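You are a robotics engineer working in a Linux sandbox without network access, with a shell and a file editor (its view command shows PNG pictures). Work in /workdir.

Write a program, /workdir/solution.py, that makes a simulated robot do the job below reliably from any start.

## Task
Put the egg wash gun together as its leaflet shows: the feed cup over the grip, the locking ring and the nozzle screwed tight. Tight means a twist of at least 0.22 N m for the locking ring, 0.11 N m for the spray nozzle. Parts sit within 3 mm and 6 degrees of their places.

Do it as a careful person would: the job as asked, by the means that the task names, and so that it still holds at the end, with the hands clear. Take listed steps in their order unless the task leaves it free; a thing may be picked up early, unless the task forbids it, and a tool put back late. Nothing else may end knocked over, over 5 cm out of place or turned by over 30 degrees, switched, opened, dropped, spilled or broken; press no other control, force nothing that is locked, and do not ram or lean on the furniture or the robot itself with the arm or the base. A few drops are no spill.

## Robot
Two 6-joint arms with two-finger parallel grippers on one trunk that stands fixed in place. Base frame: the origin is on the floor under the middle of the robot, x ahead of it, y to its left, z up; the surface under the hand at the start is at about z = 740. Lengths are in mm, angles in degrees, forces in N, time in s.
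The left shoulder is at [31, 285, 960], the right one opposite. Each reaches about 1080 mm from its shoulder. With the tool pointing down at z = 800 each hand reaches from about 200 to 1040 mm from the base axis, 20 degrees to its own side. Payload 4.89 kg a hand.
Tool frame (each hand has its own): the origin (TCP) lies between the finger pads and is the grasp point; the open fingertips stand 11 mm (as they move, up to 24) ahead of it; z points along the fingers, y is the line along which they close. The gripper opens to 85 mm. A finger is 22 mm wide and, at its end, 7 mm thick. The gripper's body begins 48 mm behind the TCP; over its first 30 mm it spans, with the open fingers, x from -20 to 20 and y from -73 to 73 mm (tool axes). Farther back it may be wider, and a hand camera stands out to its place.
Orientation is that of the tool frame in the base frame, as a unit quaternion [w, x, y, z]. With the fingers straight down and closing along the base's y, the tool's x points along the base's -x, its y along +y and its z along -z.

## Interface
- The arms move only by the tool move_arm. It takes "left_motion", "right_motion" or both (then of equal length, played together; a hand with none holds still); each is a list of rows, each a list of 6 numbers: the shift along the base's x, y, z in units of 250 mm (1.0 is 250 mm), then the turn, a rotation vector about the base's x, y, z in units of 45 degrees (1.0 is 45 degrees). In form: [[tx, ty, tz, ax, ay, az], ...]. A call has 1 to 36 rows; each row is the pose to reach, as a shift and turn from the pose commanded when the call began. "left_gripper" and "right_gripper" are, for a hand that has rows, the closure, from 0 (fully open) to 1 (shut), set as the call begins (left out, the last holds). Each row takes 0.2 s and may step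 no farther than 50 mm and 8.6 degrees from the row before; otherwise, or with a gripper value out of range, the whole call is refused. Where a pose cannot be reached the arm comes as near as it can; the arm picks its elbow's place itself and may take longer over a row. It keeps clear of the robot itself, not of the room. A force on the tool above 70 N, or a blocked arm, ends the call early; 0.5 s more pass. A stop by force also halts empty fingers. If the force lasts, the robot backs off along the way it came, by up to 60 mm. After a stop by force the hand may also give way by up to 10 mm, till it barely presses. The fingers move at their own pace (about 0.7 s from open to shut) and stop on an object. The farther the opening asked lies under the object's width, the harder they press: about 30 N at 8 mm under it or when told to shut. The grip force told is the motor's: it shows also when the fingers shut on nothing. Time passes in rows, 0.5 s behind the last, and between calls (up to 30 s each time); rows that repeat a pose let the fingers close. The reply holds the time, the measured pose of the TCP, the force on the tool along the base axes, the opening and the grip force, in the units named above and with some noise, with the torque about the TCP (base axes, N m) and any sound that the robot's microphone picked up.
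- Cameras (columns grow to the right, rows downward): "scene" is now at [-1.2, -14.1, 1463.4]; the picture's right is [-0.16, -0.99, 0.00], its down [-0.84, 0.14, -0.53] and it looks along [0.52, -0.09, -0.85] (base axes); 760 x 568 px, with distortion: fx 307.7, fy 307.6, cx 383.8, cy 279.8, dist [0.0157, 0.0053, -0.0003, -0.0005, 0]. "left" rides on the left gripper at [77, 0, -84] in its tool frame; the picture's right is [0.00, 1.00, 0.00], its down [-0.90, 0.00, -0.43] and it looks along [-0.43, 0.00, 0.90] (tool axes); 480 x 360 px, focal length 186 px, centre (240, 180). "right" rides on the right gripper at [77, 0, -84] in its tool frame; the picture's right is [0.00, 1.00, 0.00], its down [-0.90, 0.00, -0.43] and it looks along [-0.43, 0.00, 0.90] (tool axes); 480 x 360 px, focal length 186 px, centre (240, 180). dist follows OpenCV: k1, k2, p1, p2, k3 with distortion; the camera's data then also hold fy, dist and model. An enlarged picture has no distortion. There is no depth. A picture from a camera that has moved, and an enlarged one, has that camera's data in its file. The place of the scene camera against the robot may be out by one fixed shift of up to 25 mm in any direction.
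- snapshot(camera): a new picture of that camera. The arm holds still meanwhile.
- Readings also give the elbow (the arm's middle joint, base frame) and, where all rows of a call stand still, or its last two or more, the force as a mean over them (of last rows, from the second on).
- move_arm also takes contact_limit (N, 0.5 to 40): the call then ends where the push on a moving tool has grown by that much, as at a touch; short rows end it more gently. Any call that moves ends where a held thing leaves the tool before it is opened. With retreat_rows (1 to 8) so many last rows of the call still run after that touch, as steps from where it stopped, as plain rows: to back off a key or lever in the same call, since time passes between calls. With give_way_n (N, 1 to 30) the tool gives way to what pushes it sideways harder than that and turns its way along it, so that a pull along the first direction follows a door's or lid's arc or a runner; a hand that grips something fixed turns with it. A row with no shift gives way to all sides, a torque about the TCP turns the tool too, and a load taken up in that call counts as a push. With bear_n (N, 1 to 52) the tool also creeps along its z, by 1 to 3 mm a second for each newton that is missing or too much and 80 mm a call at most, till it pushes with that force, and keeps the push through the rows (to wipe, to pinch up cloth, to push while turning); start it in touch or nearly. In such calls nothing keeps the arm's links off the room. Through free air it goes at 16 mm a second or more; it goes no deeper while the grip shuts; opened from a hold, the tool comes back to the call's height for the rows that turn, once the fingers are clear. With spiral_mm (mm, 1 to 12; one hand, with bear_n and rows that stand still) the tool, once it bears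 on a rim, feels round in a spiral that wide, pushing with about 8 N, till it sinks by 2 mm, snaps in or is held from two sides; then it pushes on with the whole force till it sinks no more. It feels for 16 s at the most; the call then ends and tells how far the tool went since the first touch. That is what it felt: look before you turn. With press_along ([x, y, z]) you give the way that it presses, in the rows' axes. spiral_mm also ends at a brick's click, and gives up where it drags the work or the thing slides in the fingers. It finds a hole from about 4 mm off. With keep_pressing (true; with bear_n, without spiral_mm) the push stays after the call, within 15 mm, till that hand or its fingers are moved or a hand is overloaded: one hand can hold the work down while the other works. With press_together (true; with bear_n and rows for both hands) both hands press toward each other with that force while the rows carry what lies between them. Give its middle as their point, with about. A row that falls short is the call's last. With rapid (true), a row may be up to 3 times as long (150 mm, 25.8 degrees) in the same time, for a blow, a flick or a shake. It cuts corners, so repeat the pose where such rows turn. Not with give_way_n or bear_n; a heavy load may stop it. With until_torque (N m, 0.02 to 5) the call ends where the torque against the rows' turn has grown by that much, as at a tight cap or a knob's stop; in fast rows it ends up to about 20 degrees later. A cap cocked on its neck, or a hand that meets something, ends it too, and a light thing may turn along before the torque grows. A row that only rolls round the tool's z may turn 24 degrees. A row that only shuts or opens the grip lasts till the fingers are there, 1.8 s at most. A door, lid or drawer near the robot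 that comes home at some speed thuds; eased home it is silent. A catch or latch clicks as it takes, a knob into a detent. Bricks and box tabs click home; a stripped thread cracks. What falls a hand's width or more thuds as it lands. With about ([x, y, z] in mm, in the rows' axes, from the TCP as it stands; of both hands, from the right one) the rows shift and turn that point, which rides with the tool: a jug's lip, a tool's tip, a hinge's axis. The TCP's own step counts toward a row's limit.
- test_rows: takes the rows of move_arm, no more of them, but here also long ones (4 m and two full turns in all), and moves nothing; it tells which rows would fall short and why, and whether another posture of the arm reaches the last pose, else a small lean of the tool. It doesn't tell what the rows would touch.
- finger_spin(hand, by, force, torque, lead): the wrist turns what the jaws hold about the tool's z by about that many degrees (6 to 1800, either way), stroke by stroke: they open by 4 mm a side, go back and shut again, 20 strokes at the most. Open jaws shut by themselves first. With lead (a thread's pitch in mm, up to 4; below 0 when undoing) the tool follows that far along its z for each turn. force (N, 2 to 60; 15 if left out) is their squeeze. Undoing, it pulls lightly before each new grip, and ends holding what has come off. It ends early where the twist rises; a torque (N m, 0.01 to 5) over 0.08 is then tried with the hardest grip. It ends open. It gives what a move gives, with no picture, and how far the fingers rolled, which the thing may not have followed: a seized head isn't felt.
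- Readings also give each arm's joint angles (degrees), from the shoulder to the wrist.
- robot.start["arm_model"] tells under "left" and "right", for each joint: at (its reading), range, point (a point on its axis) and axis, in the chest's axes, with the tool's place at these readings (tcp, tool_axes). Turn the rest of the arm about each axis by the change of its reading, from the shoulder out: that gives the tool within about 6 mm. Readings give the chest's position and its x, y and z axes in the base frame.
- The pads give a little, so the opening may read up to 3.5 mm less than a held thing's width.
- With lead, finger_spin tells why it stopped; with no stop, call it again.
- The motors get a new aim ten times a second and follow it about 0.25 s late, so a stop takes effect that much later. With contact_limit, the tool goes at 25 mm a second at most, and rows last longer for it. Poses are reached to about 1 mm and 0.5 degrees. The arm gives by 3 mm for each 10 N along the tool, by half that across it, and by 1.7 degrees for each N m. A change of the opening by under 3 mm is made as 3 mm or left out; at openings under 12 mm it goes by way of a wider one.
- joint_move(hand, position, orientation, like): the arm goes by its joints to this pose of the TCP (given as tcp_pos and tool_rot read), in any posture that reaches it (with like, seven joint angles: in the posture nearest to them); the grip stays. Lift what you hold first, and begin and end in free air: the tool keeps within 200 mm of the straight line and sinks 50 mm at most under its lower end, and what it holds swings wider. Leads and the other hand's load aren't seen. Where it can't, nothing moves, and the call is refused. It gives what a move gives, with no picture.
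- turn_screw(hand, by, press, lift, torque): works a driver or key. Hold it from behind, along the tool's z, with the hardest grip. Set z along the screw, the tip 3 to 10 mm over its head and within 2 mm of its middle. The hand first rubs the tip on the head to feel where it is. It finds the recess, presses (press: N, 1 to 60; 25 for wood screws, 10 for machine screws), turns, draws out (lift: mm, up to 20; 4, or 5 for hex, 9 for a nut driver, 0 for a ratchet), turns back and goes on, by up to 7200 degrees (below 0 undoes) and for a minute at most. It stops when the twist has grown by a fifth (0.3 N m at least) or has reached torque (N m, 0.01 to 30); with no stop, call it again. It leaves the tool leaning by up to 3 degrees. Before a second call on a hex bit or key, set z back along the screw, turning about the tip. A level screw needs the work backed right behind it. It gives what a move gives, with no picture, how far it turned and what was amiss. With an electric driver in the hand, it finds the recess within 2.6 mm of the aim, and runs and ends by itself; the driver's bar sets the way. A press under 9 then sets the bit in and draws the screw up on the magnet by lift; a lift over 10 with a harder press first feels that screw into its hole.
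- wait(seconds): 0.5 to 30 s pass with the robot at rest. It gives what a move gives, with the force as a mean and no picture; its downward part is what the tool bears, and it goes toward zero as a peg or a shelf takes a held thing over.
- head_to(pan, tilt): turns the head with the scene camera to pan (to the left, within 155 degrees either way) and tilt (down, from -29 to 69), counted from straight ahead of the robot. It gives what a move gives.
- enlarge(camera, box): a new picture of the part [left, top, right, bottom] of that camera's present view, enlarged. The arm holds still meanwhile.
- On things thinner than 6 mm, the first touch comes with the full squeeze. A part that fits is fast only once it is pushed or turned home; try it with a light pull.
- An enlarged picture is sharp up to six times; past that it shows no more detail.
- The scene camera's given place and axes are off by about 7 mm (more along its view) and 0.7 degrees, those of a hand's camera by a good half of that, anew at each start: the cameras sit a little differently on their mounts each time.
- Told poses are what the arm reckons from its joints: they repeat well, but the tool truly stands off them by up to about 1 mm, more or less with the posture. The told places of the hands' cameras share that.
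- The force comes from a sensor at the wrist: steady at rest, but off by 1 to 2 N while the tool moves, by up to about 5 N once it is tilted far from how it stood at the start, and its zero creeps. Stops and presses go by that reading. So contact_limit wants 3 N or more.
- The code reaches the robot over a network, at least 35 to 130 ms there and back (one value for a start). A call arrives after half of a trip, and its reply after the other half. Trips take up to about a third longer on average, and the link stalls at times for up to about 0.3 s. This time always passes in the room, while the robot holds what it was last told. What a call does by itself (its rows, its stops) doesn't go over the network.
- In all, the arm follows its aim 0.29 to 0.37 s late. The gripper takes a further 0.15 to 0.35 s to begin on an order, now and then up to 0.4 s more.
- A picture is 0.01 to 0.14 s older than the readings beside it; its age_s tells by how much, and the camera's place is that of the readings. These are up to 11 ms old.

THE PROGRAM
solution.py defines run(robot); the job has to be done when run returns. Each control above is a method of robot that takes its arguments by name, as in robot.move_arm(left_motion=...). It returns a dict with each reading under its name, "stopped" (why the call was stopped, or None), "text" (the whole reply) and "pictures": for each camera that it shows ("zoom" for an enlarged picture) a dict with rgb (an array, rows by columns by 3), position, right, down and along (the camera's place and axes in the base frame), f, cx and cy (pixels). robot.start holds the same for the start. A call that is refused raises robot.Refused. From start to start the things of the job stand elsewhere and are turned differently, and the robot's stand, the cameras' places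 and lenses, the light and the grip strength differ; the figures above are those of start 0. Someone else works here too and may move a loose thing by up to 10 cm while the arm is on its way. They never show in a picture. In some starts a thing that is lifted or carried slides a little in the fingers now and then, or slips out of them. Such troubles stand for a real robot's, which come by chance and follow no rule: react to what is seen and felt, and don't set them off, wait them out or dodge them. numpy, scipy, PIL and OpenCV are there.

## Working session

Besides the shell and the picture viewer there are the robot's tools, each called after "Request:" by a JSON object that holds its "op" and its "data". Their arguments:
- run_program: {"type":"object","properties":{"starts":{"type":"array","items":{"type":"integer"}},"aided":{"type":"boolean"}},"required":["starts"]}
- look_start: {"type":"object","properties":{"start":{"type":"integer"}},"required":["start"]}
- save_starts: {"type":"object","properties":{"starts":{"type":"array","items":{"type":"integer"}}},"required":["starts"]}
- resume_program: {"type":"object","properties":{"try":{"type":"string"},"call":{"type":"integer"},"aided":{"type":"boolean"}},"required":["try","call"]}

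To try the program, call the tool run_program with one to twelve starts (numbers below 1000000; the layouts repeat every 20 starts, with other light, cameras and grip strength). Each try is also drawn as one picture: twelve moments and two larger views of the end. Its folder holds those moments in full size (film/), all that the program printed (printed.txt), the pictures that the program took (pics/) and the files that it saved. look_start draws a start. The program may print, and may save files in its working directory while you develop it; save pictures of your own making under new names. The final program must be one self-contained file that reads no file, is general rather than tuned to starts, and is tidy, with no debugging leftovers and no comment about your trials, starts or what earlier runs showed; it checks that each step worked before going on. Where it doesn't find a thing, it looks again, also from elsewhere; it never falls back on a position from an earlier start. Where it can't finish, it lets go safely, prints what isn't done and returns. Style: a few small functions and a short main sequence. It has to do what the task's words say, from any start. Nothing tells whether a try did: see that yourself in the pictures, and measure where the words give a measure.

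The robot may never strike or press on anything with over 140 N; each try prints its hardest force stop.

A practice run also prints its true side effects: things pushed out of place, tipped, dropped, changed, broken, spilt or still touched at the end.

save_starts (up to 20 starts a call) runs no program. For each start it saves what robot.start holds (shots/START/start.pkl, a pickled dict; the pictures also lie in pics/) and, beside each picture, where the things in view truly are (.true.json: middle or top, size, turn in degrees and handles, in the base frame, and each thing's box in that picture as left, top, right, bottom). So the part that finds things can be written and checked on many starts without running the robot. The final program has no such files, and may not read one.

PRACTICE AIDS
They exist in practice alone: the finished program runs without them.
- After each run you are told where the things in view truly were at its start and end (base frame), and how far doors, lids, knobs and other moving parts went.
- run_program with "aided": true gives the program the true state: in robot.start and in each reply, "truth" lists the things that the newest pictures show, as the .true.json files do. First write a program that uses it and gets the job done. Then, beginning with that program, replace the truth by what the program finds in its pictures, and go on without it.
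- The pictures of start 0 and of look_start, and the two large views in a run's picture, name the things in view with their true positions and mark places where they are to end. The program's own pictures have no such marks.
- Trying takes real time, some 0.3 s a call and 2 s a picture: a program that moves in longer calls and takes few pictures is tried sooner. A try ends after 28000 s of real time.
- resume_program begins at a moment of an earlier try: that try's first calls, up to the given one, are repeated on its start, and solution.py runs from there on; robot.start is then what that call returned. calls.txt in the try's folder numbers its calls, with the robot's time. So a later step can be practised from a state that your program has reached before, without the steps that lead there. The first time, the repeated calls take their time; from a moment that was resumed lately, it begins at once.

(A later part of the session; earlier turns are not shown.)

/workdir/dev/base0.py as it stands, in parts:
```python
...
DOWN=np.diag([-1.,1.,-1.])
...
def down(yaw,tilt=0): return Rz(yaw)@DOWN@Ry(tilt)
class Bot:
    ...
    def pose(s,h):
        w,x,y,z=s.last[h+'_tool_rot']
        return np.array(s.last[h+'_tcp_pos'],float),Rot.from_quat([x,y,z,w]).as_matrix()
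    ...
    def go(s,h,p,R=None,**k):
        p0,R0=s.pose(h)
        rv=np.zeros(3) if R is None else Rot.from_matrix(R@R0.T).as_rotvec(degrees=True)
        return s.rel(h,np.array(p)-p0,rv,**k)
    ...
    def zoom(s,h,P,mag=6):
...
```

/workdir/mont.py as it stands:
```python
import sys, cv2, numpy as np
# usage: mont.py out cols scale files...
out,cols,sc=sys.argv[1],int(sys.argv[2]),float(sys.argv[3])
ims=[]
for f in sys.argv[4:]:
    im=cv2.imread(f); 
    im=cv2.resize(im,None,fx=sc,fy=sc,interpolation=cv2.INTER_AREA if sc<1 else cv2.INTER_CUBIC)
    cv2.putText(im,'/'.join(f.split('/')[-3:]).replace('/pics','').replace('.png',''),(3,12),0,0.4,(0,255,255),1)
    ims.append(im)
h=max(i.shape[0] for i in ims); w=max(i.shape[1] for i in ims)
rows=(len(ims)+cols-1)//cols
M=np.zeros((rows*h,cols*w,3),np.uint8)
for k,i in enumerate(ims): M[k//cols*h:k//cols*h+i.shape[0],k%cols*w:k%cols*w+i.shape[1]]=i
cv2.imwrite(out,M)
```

View /tmp/a.png

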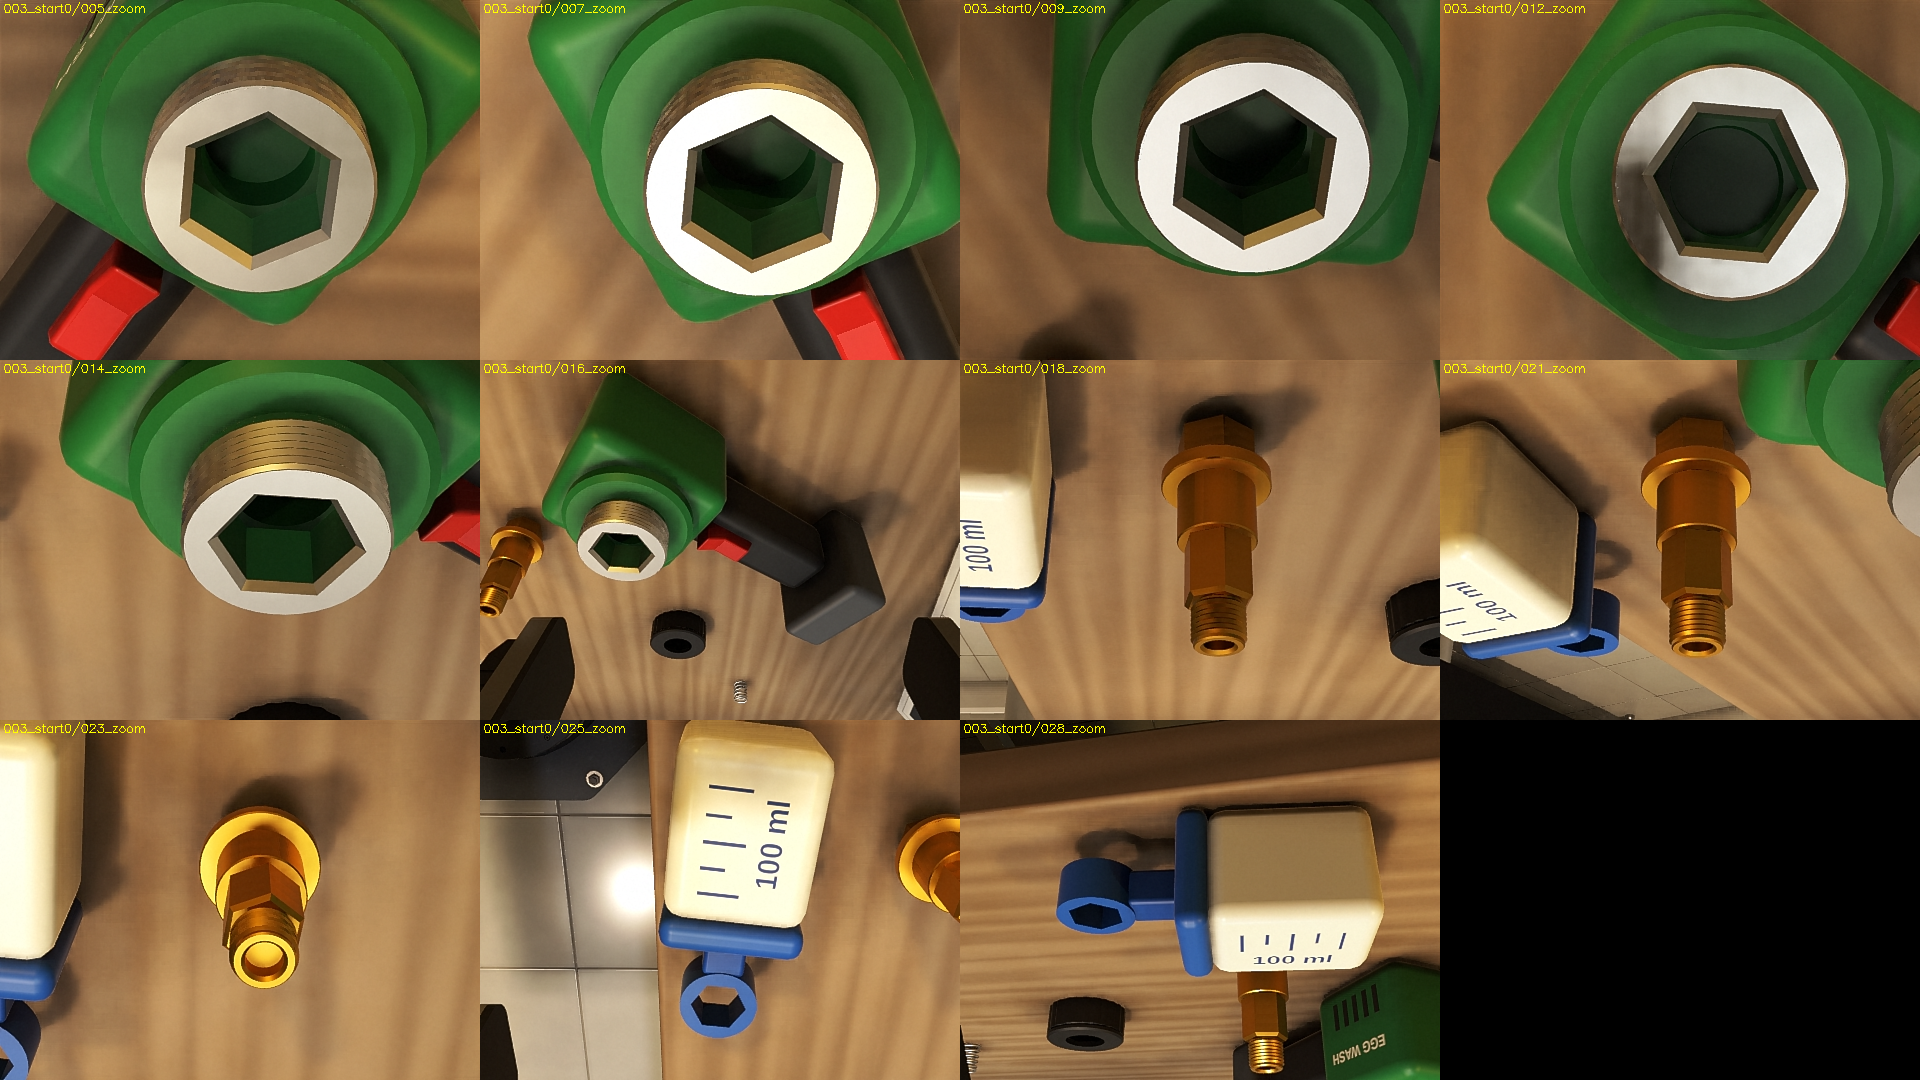

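```bash
cd /workdir; cat > dev/e2.py <<'E'
def run(robot):
    b=Bot(robot)
    b.go('left',[500,400,1100]); b.go('right',[450,-500,1100])
    def view(h,P,yaw,tilt,dist,mag,tag,off=(0,0)):
        R=down(yaw,tilt)
        d=np.array([-.431,0,.902])+off[0]*np.array([0,1,0])+off[1]*np.array([-.902,0,-.431])
        cam=np.array(P)-R@d*dist
        p=cam-R@np.array([77,0,-84.])
        p0,_=b.pose(h)
        b.go(h,[p0[0],p0[1],max(p0[2],p[2],900)]); b.go(h,[p[0],p[1],max(p0[2],p[2],900)],R)
        b.go(h,p,R,hold=2); e=np.linalg.norm(b.pose(h)[0]-p)
        if e>2: print(tag,yaw,tilt,'short',e)
        b.zoom(h,P,mag); b.log[-1]['tag']=tag; b.log[-1]['q']=b.last[h+'_joint angles']
    C={n:np.array(t['centre']) for n,t in b.T.items()}
    a=np.radians(-35); mouth=C['spray gun body']-64*np.array([np.cos(a),np.sin(a),0]); mouth[2]=830
    for h in ('left','right'):
        s=1 if h=='left' else -1
        for y in (120,60,0,-60,-120): view(h,mouth,y,0,150,4.5,'mouth',(0,.2))
        view(h,mouth,-120,0,240,6,'mouth',(0,-.3))
        view(h,mouth,-60,0,240,6,'mouth',(.4,-.3))
        view(h,mouth,0,0,240,6,'mouth',(-.4,-.1))
        view(h,mouth,-90*s,25,180,5,'mouth')
        view(h,mouth,-90*s,-25,180,5,'mouth')
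        view(h,mouth,0,25,180,5,'mouth')
        if h=='left':
            for y,t in ((-90,-45),(-120,-45),(-90,20)): view(h,C['pump barrel'],y,t,200,3.8,'barrel')
            for y,t in ((-90,-35),(-90,20)):
                view(h,C['gun piston'],y,t,180,4.5,'piston'); view(h,C['swirl valve'],y,t,170,6,'valve')
            view(h,C['swirl valve'],-90,-50,230,6,'valve')
            for y,t in ((-100,-25),(-100,20),(-10,0),(80,-10)): view(h,C['spray nozzle'],y,t,190,6,'nozzle')
            view(h,C['spray gun body'],-35,25,260,1.8,'body'); view(h,C['spray gun body'],-125,-35,300,2.3,'body')
            b.go(h,[500,450,1050],DOWN)
        else:
            for y,t in ((90,-40),(90,20),(0,0)):
                view(h,C['piston spring'],y,t,170,6,'spring'); view(h,C['locking ring'],y,t,190,4.5,'ring')
            for y,t in ((84,25),(84,-35),(150,-20)): view(h,C['feed cup'],y,t,200,2.5,'cup')
            view(h,C['feed cup']-[4.6,44,0],84,20,170,5,'cup')
    pickle.dump(b.log,open('log.pkl','wb'))
E
cat dev/base0.py dev/e2.py > solution.py
```

```text
(no output)
```

Request:
{"op": "run_program", "data": {"starts": [0], "aided": true}}

```text
start 0: the program ran to its end; ended at 244 s after 187 calls; force stops 0; side effects: none; picture: runs/004_start0/film.png
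truly, at the start (base frame, mm): spray gun body middle [525.0, -2.0, 786.0], turned -35.0 degrees; gun piston middle [365.0, 196.0, 766.0], turned -56.0 degrees; piston spring middle [545.0, -281.0, 750.0], turned -166.0 degrees; pump barrel middle [380.0, -41.0, 776.0], turned -70.0 degrees; feed cup middle [302.0, -53.0, 765.0], turned 84.0 degrees; swirl valve middle [409.0, 223.0, 748.0], turned 9.0 degrees; locking ring middle [484.0, -166.0, 751.0], turned -179.0 degrees; spray nozzle middle [392.0, 114.0, 754.0], turned -101.0 degrees; leaflet middle [801.0, -113.0, 873.0], turned -82.0 degrees
truly, at the end (base frame, mm): spray gun body middle [531.0, 54.0, 786.0], turned -40.0 degrees; gun piston middle [365.0, 196.0, 766.0], turned -56.0 degrees; pump barrel middle [380.0, -41.0, 776.0], turned -70.0 degrees; feed cup middle [302.0, -53.0, 765.0], turned 84.0 degrees; swirl valve middle [409.0, 223.0, 748.0], turned 9.0 degrees; locking ring middle [484.0, -166.0, 751.0], turned -179.0 degrees; spray nozzle middle [392.0, 114.0, 754.0], turned -101.0 degrees
```

```bash
cd /workdir; ls runs; cat runs/004_start0/printed.txt; P=runs/004_start0/pics; ls $P/*zoom.png | wc -l; python3 mont.py /tmp/a.png 5 0.8 $(ls $P/*zoom.png | sed -n '12,24p;36,50p')
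```

```text
002_start0
003_start0
004_start0
46
```

View /tmp/a.png

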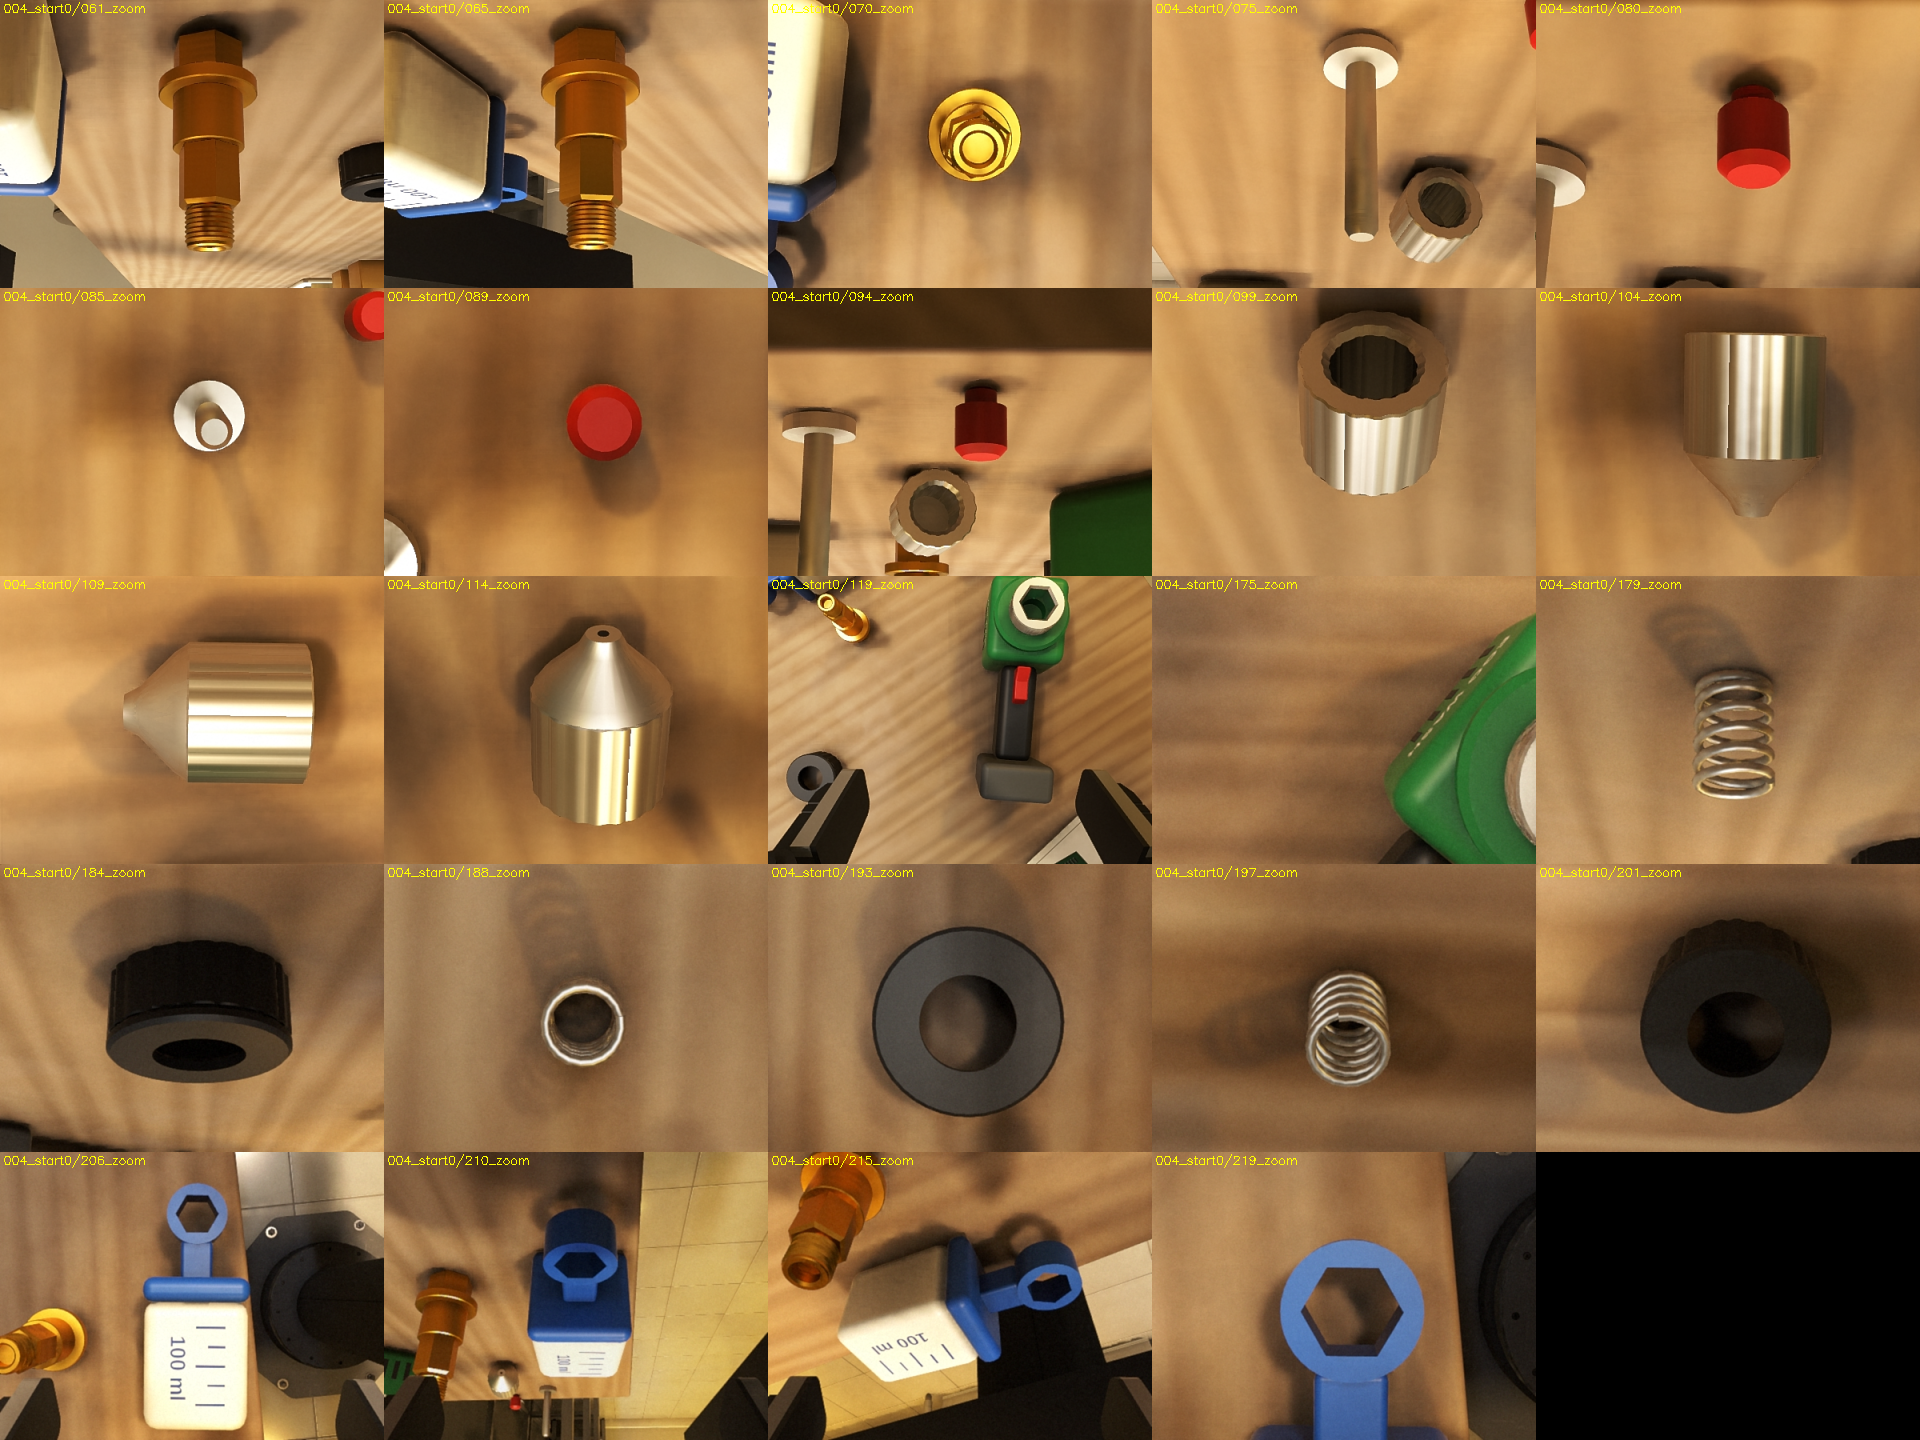

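```bash
cd /workdir; P=runs/004_start0/pics; python3 mont.py /tmp/a.png 6 0.5 $(ls $P/*zoom.png | sed -n '1,11p;25,35p'); head -12 runs/004_start0/calls.txt
```

```text
1 2.3 s move_arm
2 4.2 s move_arm
3 5.2 s move_arm
4 9.0 s move_arm
5 11.3 s move_arm
6 11.4 s enlarge
7 12.3 s move_arm
8 14.7 s move_arm
9 16.0 s move_arm
10 16.1 s enlarge
11 17.0 s move_arm
12 19.3 s move_arm
```

View /tmp/a.png

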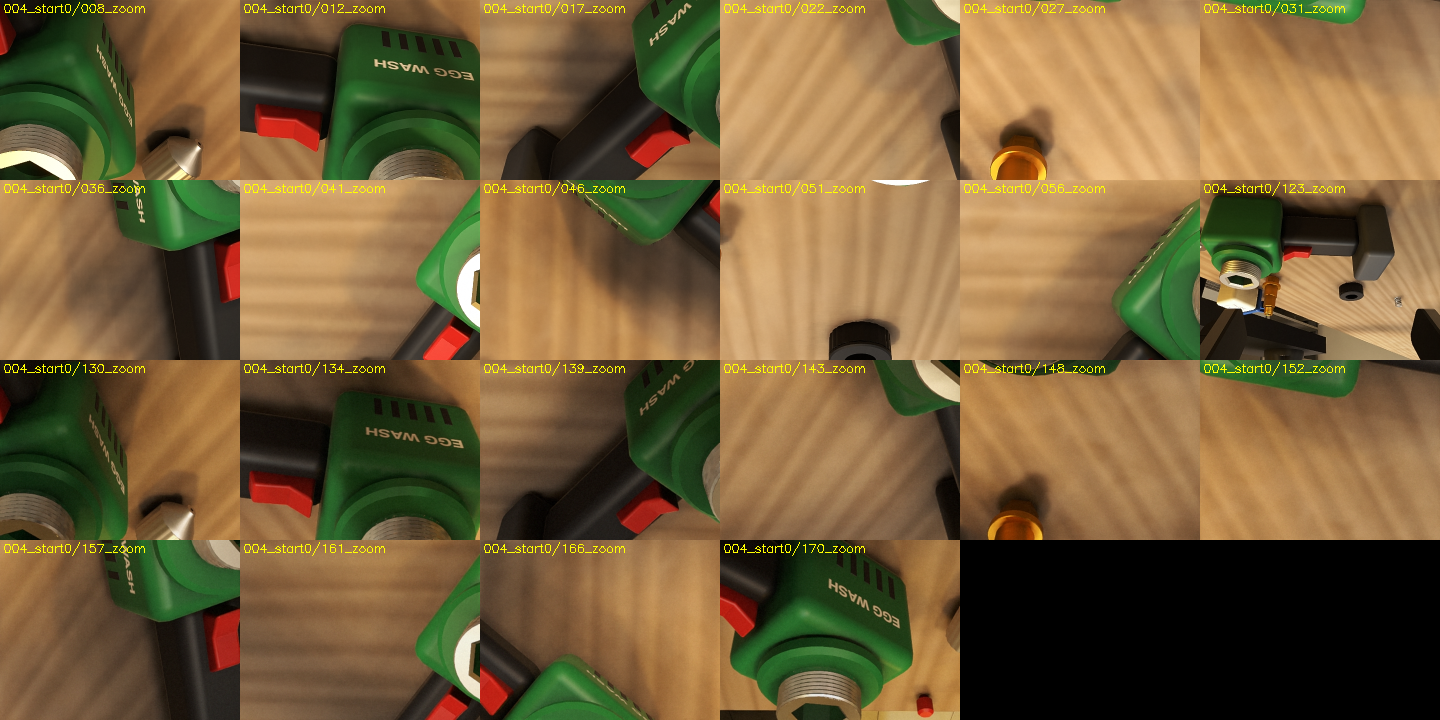

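```bash
cd /workdir; python3 - <<'E'
s=open('dev/e2.py').read()
s=s.replace("""        for y in (120,60,0,-60,-120): view""","""        view(h,mouth,120,0,250,1.01,'none')
        t=b.T['spray gun body']; a=np.radians(t['yaw']); mouth=np.array(t['centre'])-64*np.array([np.cos(a),np.sin(a),0]); mouth[2]=832; print(t)
        for y in (120,60,0,-60,-120): view""")
s=s[:s.index("        if h=='left':")]+"""        view(h,b.T['spray gun body']['centre'],-40+90*(h=='right'),25*(h=='left'),280,2.2,'body')
        b.go(h,[500,450*s,1050],DOWN)
    pickle.dump(b.log,open('log.pkl','wb'))
"""
open('dev/e3.py','w').write(s)
E
cat dev/base0.py dev/e3.py > solution.py
```

```text
(no output)
```

Request:
{"op": "run_program", "data": {"starts": [0,7], "aided": true}}

```text
start 0: the program ran to its end; ended at 136 s after 108 calls; force stops 0; side effects: none; picture: runs/005_start0/film.png
truly, at the start (base frame, mm): spray gun body middle [525.0, -2.0, 786.0], turned -35.0 degrees; gun piston middle [365.0, 196.0, 766.0], turned -56.0 degrees; piston spring middle [545.0, -281.0, 750.0], turned -166.0 degrees; pump barrel middle [380.0, -41.0, 776.0], turned -70.0 degrees; feed cup middle [302.0, -53.0, 765.0], turned 84.0 degrees; swirl valve middle [409.0, 223.0, 748.0], turned 9.0 degrees; locking ring middle [484.0, -166.0, 751.0], turned -179.0 degrees; spray nozzle middle [392.0, 114.0, 754.0], turned -101.0 degrees; leaflet middle [801.0, -113.0, 873.0], turned -82.0 degrees
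truly, at the end (base frame, mm): spray gun body middle [525.0, -2.0, 786.0], turned -35.0 degrees; gun piston middle [365.0, 196.0, 766.0], turned -56.0 degrees; piston spring middle [545.0, -281.0, 750.0], turned -166.0 degrees; pump barrel middle [380.0, -41.0, 776.0], turned -70.0 degrees; feed cup middle [302.0, -53.0, 765.0], turned 84.0 degrees; swirl valve middle [409.0, 223.0, 748.0], turned 9.0 degrees; locking ring middle [484.0, -166.0, 751.0], turned -179.0 degrees; spray nozzle middle [392.0, 114.0, 754.0], turned -101.0 degrees; cube tin middle [615.0, -610.0, 767.0], turned -90.0 degrees; cube tin middle [715.0, -610.0, 767.0], turned -90.0 degrees; cube tin middle [615.0, -702.0, 767.0], turned -90.0 degrees; cube tin middle [715.0, -702.0, 767.0], turned -90.0 degrees
{'name': 'spray gun body', 'centre': [525.0, -2.0, 786.0], 'size': [196.0, 68.0, 92.0], 'yaw': -35.0, 'tilt': 0, 'foot_top_z': [740.0, 832.0]}
{'name': 'spray gun body', 'centre': [525.0, -2.0, 786.0], 'size': [196.0, 68.0, 92.0], 'yaw': -35.0, 'tilt': 0, 'foot_top_z': [740.0, 832.0]}

start 7: the program ran to its end; ended at 132 s after 108 calls; force stops 0; side effects: none; picture: runs/005_start7/film.png
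truly, at the start (base frame, mm): spray gun body middle [563.0, -122.0, 786.0], turned -103.0 degrees; gun piston middle [572.0, 137.0, 766.0], turned 24.0 degrees; piston spring middle [658.0, 134.0, 750.0], turned -137.0 degrees; pump barrel middle [369.0, -10.0, 776.0], turned 123.0 degrees; feed cup middle [407.0, -219.0, 765.0], turned 72.0 degrees; swirl valve middle [456.0, -55.0, 748.0], turned 98.0 degrees; locking ring middle [411.0, 92.0, 751.0], turned 36.0 degrees; spray nozzle middle [505.0, 97.0, 754.0], turned 61.0 degrees; leaflet middle [797.0, 12.0, 873.0], turned -92.0 degrees; cube tin middle [615.0, -610.0, 767.0], turned -90.0 degrees; cube tin middle [715.0, -610.0, 767.0], turned -90.0 degrees
truly, at the end (base frame, mm): spray gun body middle [563.0, -122.0, 786.0], turned -103.0 degrees; gun piston middle [572.0, 137.0, 766.0], turned 24.0 degrees; piston spring middle [658.0, 134.0, 750.0], turned -137.0 degrees; pump barrel middle [369.0, -10.0, 776.0], turned 123.0 degrees; feed cup middle [407.0, -219.0, 765.0], turned 72.0 degrees; swirl valve middle [456.0, -55.0, 748.0], turned 98.0 degrees; locking ring middle [411.0, 92.0, 751.0], turned 36.0 degrees; spray nozzle middle [505.0, 97.0, 754.0], turned 61.0 degrees; cube tin middle [615.0, -610.0, 767.0], turned -90.0 degrees; cube tin middle [715.0, -610.0, 767.0], turned -90.0 degrees; cube tin middle [615.0, -702.0, 767.0], turned -90.0 degrees; cube tin middle [715.0, -702.0, 767.0], turned -90.0 degrees
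{'name': 'spray gun body', 'centre': [563.0, -122.0, 786.0], 'size': [196.0, 68.0, 92.0], 'yaw': -103.0, 'tilt': 0, 'foot_top_z': [740.0, 832.0]}
{'name': 'spray gun body', 'centre': [563.0, -122.0, 786.0], 'size': [196.0, 68.0, 92.0], 'yaw': -103.0, 'tilt': 0, 'foot_top_z': [740.0, 832.0]}
```

```bash
cd /workdir; ls runs; cat runs/00[56]*/printed.txt; P=runs/005_start0/pics; python3 mont.py /tmp/a.png 7 0.5 $(ls $P/*zoom.png)
```

```text
002_start0
003_start0
004_start0
005_start0
005_start7
{'name': 'spray gun body', 'centre': [525.0, -2.0, 786.0], 'size': [196.0, 68.0, 92.0], 'yaw': -35.0, 'tilt': 0, 'foot_top_z': [740.0, 832.0]}
{'name': 'spray gun body', 'centre': [525.0, -2.0, 786.0], 'size': [196.0, 68.0, 92.0], 'yaw': -35.0, 'tilt': 0, 'foot_top_z': [740.0, 832.0]}
{'name': 'spray gun body', 'centre': [563.0, -122.0, 786.0], 'size': [196.0, 68.0, 92.0], 'yaw': -103.0, 'tilt': 0, 'foot_top_z': [740.0, 832.0]}
{'name': 'spray gun body', 'centre': [563.0, -122.0, 786.0], 'size': [196.0, 68.0, 92.0], 'yaw': -103.0, 'tilt': 0, 'foot_top_z': [740.0, 832.0]}
```

View /tmp/a.png

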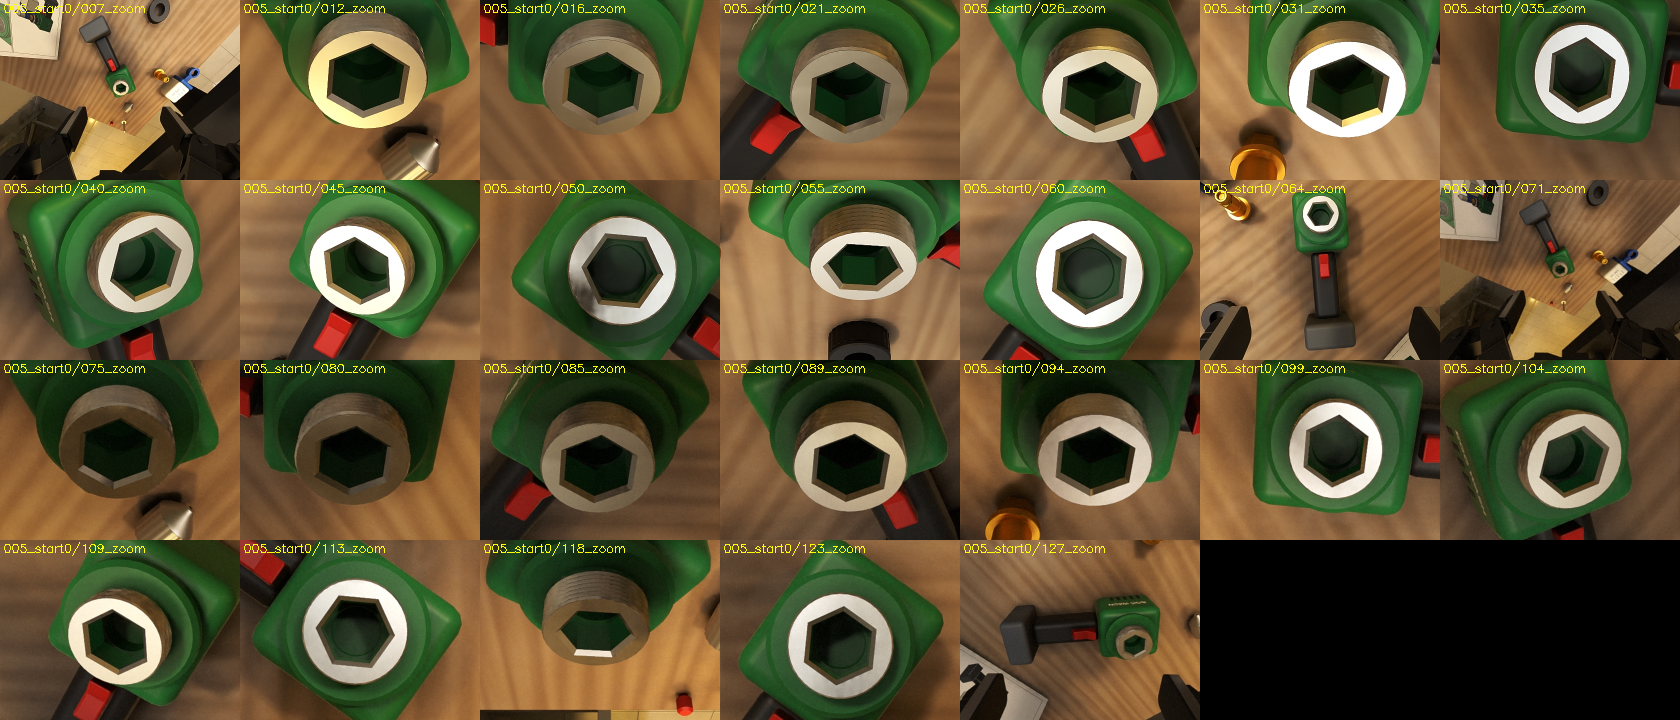

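```bash
cd /workdir; cat > dev/vis.py <<'E'
import numpy as np, cv2
from collections import namedtuple
from scipy.spatial.transform import Rotation
from scipy.ndimage import map_coordinates
def frame(shift=(0,0,0), turn=(0,0,0)):
    T=np.eye(4); T[:3,:3]=Rotation.from_rotvec(turn,degrees=True).as_matrix(); T[:3,3]=shift; return T
def apply(T,p): return np.asarray(p,float)@T[:3,:3].T+T[:3,3]
inv=np.linalg.inv
def unit(v): return v/np.maximum(np.linalg.norm(v,axis=-1,keepdims=True),1e-9)
Solid=namedtuple('Solid','z0 z1 r0 r1 sides x wide hole')
def rod(z0,z1,r0,r1=None,sides=0,x=0,hole=False): return Solid(z0,z1,r0,r0 if r1 is None else r1,sides,x,0,hole)
def block(x0,x1,wide,z0,z1): return Solid(z0,z1,(x1-x0)/2,(x1-x0)/2,4,(x0+x1)/2,wide/2,False)
def distance(solids,p):
    outer,inner=np.full(p.shape[:-1],np.inf),np.full(p.shape[:-1],np.inf)
    for s in solids:
        x,y,z=np.abs(p[...,0]-s.x),np.abs(p[...,1]),p[...,2]
        r=s.r0+(s.r1-s.r0)*np.clip((z-s.z0)/(s.z1-s.z0),0,1)
        if s.sides==4: side=np.maximum(x-r,y-s.wide)
        elif s.sides==6: side=np.maximum(x,x/2+y*.866)-r
        else: side=np.hypot(x,y)-r
        if s.hole: inner=np.minimum(inner,np.maximum(side,np.maximum(s.z0-z,z-s.z1)-.5))
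        else: outer=np.minimum(outer,np.maximum(side,np.maximum(s.z0-z,z-s.z1)))
    return np.maximum(outer,-inner)
def outline(solids,eye,step):
    lines=[]
    for s in solids:
        if s.sides==4: corners=np.array([(1,1),(-1,1),(-1,-1),(1,-1)])*(1,s.wide/s.r0)
        else:
            a=np.radians(np.arange(30,390,60) if s.sides else np.arange(0,360,360/max(12,int(6.3*max(s.r0,s.r1)/step))))
            corners=np.c_[np.cos(a),np.sin(a)]/np.cos(np.pi/len(a))
        def ring(c,z,r): return np.c_[c*r+(s.x,0),np.full(len(c),z)]
        for z,r in ((s.z0,s.r0),(s.z1,s.r1)):
            rim=ring(corners,z,r); lines+=zip(rim,np.roll(rim,-1,0))
        if not s.sides:
            c=(s.r0+(s.r1-s.r0)*(eye[2]-s.z0)/(s.z1-s.z0))/np.hypot(eye[0]-s.x,eye[1])
            if abs(c)>=1 or s.hole: continue
            a=np.arctan2(eye[1],eye[0]-s.x)+np.arccos(c)*np.array([1,-1]); corners=np.c_[np.cos(a),np.sin(a)]
        lines+=zip(ring(corners,s.z0,s.r0),ring(corners,s.z1,s.r1))
    a,b=np.array(lines).transpose(1,0,2)
    n=np.maximum(1,np.linalg.norm(b-a,axis=1)/step).astype(int)
    k=np.repeat(np.arange(len(n)),n); t=np.concatenate([(np.arange(m)+.5)/m for m in n])
    p,d=a[k]+(b-a)[k]*t[:,None],unit(b-a)[k]
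    _,first=np.unique(np.round(p,1),axis=0,return_index=True)
    p,d=p[first],d[first]
    rays=p[:,None]+unit(eye-p)[:,None]*np.geomspace(.3,120,40)[:,None]
    seen=(distance(solids,rays).min(1)>-.08)&(distance(solids,p)<.3)
    return p[seen],d[seen]
class View:
    def __init__(s,pic,fix=np.eye(4)):
        s.rgb=pic['rgb']; s.f=pic['f']; s.c=np.array([pic['cx'],pic['cy']])-.5
        s.told=np.eye(4); s.told[:3]=np.c_[pic['right'],pic['down'],pic['along'],pic['position']]
        s.pose=s.told@fix
        s.img=cv2.GaussianBlur(np.sqrt(s.rgb.astype(np.float32)/255+.02),(0,0),.8)
    def pix(s,q): return q[...,:2]/q[...,2:]*s.f+s.c
    def project(s,p): return s.pix(apply(inv(s.pose),p))
    def sample(s,uv):
        uv=uv.astype(np.float32); return cv2.remap(s.img,uv[...,0],uv[...,1],cv2.INTER_LINEAR,borderMode=cv2.BORDER_REPLICATE)
    def edges(s,uv,n,reach):
        t=np.arange(-reach-1,reach+1.01,.5)
        prof=s.sample(uv[:,None]+n[:,None]*t[:,None])
        g=np.linalg.norm(prof[:,2:]-prof[:,:-2],axis=2); t=t[2:-2]
        l,m,r=g[:,:-2],g[:,1:-1],g[:,2:]
        val=np.where((m>=l)&(m>r),np.sqrt(m)*np.exp(-(t/reach)**2),0)
        i=np.arange(len(uv)),val.argmax(1)
        off=t[i[1]]+.25*(l[i]-r[i])/np.minimum(l[i]-2*m[i]+r[i],-1e-6)
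        inside=((uv>2)&(uv<np.array(s.rgb.shape[1::-1])-3)).all(1)
        w=np.where((val[i]>0)&inside,np.clip(m[i]/.04,0,1)**2,0)
        return np.where(w>0,off,0),w
def refine(views,model,place,x,reaches=(8,5,3,2,2),step=1.,prior=None,verbose=False):
    """model(x)->solids; place(x,i)-> part pose in camera i. (dev: the model may depend on x)"""
    x=np.array(x,float); x0=x.copy()
    for reach in reaches:
        sets=[]
        for i,v in enumerate(views):
            T=place(x,i); p,d=outline(model,inv(T)[:3,3],step)
            uv=v.pix(apply(T,p)); n=unit(v.pix(apply(T,p+.1*d))-uv)[:,::-1]*(1,-1)
            off,w=v.edges(uv,n,reach); sets.append((p,uv+n*off[:,None],n,w))
        def res(x): return np.concatenate([((v.pix(apply(place(x,i),p))-q)*n).sum(1) for i,(v,(p,q,n,_)) in enumerate(zip(views,sets))])
        w0=np.concatenate([s[3] for s in sets])
        r=res(x); J=np.array([(res(x+e*.01)-r)/.01 for e in np.eye(len(x))]).T
        dx=np.zeros(len(x)); P=np.diag(np.ones(len(x))*.01 if prior is None else np.array(prior,float)**-2)
        for _ in range(5):
            w=w0/(1+((r+J@dx)/(reach/3))**2)**2
            dx=-np.linalg.solve(J.T*w@J+P,J.T*w@r+P@(x-x0))
        x+=dx; r=r+J@dx
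    return x,np.mean(w0*(np.abs(r)<1)),sets
def draw(v,solids,T,step=.7,sc=2,im=None,col=(255,255,0)):
    if im is None: im=cv2.resize(v.rgb[...,::-1],None,fx=sc,fy=sc,interpolation=cv2.INTER_CUBIC)
    p,_=outline(solids,(inv(T)@v.pose)[:3,3],step)
    for u in (v.project(apply(T,p))+.5)*sc-.5: 
        if abs(u).max()<1e4: cv2.circle(im,(int(u[0]*8),int(u[1]*8)),6,col,-1,cv2.LINE_AA,3)
    return im
E
cat > dev/cal1.py <<'E'
import sys; sys.path.insert(0,'dev')
from vis import *; import pickle
np.set_printoptions(precision=2,suppress=True,linewidth=150)
def mouth(R=20,A=13.2): return [rod(91.99,92,R),rod(91.99,92,A,sides=6,hole=True)]
for run,c,yaw in (('005_start0',(525,-2),-35),('005_start7',(563,-122),-103)):
  L=pickle.load(open(f'runs/{run}/log.pkl','rb'))
  a=np.radians(yaw); m=np.array(c)-64*np.array([np.cos(a),np.sin(a)])
  for h in ('left','right'):
    V=[View(l['pic']) for l in L if l['hand']==h and l['tag']=='mouth']
    def place(x,i): 
        T=inv(V[i].told@frame(x[4:7],x[7:10]))@frame((x[0],x[1],x[2]),(0,0,x[3])); return T
    x=np.r_[m,740,yaw,np.zeros(6)]
    # coarse, per view
    for R,A in ((20.3,13.2),):
        x,s,sets=refine(V,mouth(R,A),place,x,reaches=(30,20,20,12,8,5,3,2,2))
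    print(run,h,m,x,s)
    for i,(p,q,n,w) in enumerate(sets):
        T=place(x,i); 
        # back-project the edges on the plane
        d=np.c_[(q-V[i].c)/V[i].f,np.ones(len(q))]@T[:3,:3]; o=inv(T)[:3,3]; P=o+d*((92-o[2])/d[:,2])[:,None]
        rr=np.hypot(p[:,0],p[:,1])>18; ok=w>.5
        hx=np.maximum(abs(P[:,0]),abs(P[:,0])/2+abs(P[:,1])*.866)
        x1,s1,_=refine([V[i]],mouth(R,A),lambda y,_:place(x,i)@frame((y[0],y[1],0),(0,0,y[2])),np.zeros(3),reaches=(6,4,2,2))
        print('   ',i,'R %.2f A %.2f'%(np.median(np.hypot(P[:,0],P[:,1])[rr&ok]),np.median(hx[~rr&ok])),x1,'%.2f'%s1)
E
python3 dev/cal1.py
```

```text
005_start0 left [472.57  34.71] [473.46  32.71 741.69 -36.6    0.08   1.51   1.46  -0.07  -0.55   1.16] 0.18715905
    0 R 20.33 A 13.32 [ 0.   -0.13 -0.98] 0.35
    1 R 20.23 A 13.00 [-0.24  0.56  0.05] 0.22
    2 R 20.30 A 13.18 [-0.03 -0.1  -0.42] 0.14
    3 R 20.38 A 13.17 [-0.2   0.45 -4.04] 0.15
    4 R 20.29 A 13.55 [-0.19 -0.55  0.04] 0.14
    5 R 20.31 A 13.11 [ 0.12 -0.06  0.09] 0.17
    6 R 20.26 A 13.18 [ 0.04 -0.01 -3.49] 0.14
    7 R 20.20 A 13.43 [ 0.01 -0.   -0.02] 0.57
    8 R 20.15 A 13.14 [-0.45 -0.1   0.22] 0.15
    9 R 20.25 A 13.15 [-0.61  0.2   1.28] 0.16
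    10 R 20.24 A 13.19 [0.03 0.02 0.23] 0.14
005_start0 right [472.57  34.71] [474.44  35.28 740.2  -34.35  -1.81  -3.47   2.32  -0.92   0.91  -0.9 ] 0.21701656
    0 R 20.28 A 13.26 [ 0.36 -0.52  3.06] 0.19
    1 R 20.24 A 13.08 [-0.29  0.31 -0.12] 0.21
    2 R 20.23 A 13.39 [-0.18 -0.35  0.16] 0.19
    3 R 20.23 A 13.19 [ 0.01  0.04 -0.74] 0.12
    4 R 20.46 A 13.17 [-0.01 -0.06  0.52] 0.20
    5 R 20.41 A 13.27 [0.05 0.19 2.55] 0.19
    6 R 20.10 A 13.19 [-0.05 -0.02 -0.14] 0.26
    7 R 20.24 A 13.18 [-0.11 -0.03 -0.49] 0.21
    8 R 20.17 A 13.24 [ 0.26  0.13 -0.18] 0.69
    9 R 20.42 A 13.26 [-0.13 -0.09  0.33] 0.51
    10 R 20.18 A 13.24 [-0.33  0.02 -0.06] 0.18
005_start7 left [577.4  -59.64] [ 576.74  -63.23  740.89 -102.76    1.75   -4.82   -4.66   -1.29   -0.31    0.01] 0.4961517
    0 R 20.08 A 13.40 [-0.17 -0.1  -0.54] 0.46
    1 R 20.27 A 13.47 [0.25 0.16 0.45] 0.52
    2 R 20.22 A 13.46 [ 0.24  0.12 -2.06] 0.53
    3 R 20.28 A 13.25 [-0.06  0.33 -0.48] 0.54
    4 R 20.33 A 13.22 [ 0.51 -0.22 -0.64] 0.63
    5 R 20.35 A 13.07 [-0.17  0.03 -0.66] 0.57
    6 R 20.07 A 13.17 [0.01 0.54 0.04] 0.53
    7 R 20.36 A 13.20 [1.24 0.72 0.04] 0.49
    8 R 20.34 A 13.21 [ 0.02 -0.03  0.07] 0.93
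    9 R 19.98 A 13.25 [-0.28  0.15 -0.46] 0.67
    10 R 20.30 A 13.18 [-0.04 -0.04 -0.04] 0.80
005_start7 right [577.4  -59.64] [ 574.89  -63.11  738.12 -103.7     3.14  -10.65   -2.14   -2.37   -0.93    1.23] 0.47228044
    0 R 20.23 A 13.41 [-0.09  0.19 -0.5 ] 0.59
    1 R 20.33 A 13.36 [-0.03  0.07  1.58] 0.52
    2 R 20.38 A 13.31 [ 0.09  0.07 -0.36] 0.54
    3 R 20.30 A 13.35 [0.03 0.07 0.48] 0.50
    4 R 20.34 A 13.41 [ 0.28 -0.13 -0.39] 0.56
    5 R 20.26 A 13.15 [ 1.03 -0.61 -0.46] 0.27
    6 R 20.23 A 13.27 [-0.37 -0.25  0.94] 0.16
    7 R 20.30 A 13.35 [ 1.26  0.53 -0.66] 0.58
    8 R 20.27 A 13.19 [-0.   -0.   -0.08] 0.97
    9 R 20.26 A 13.24 [ 0.08 -0.14 -0.87] 0.39
    10 R 20.24 A 13.17 [-0.02 -0.01 -0.19] 0.93
```

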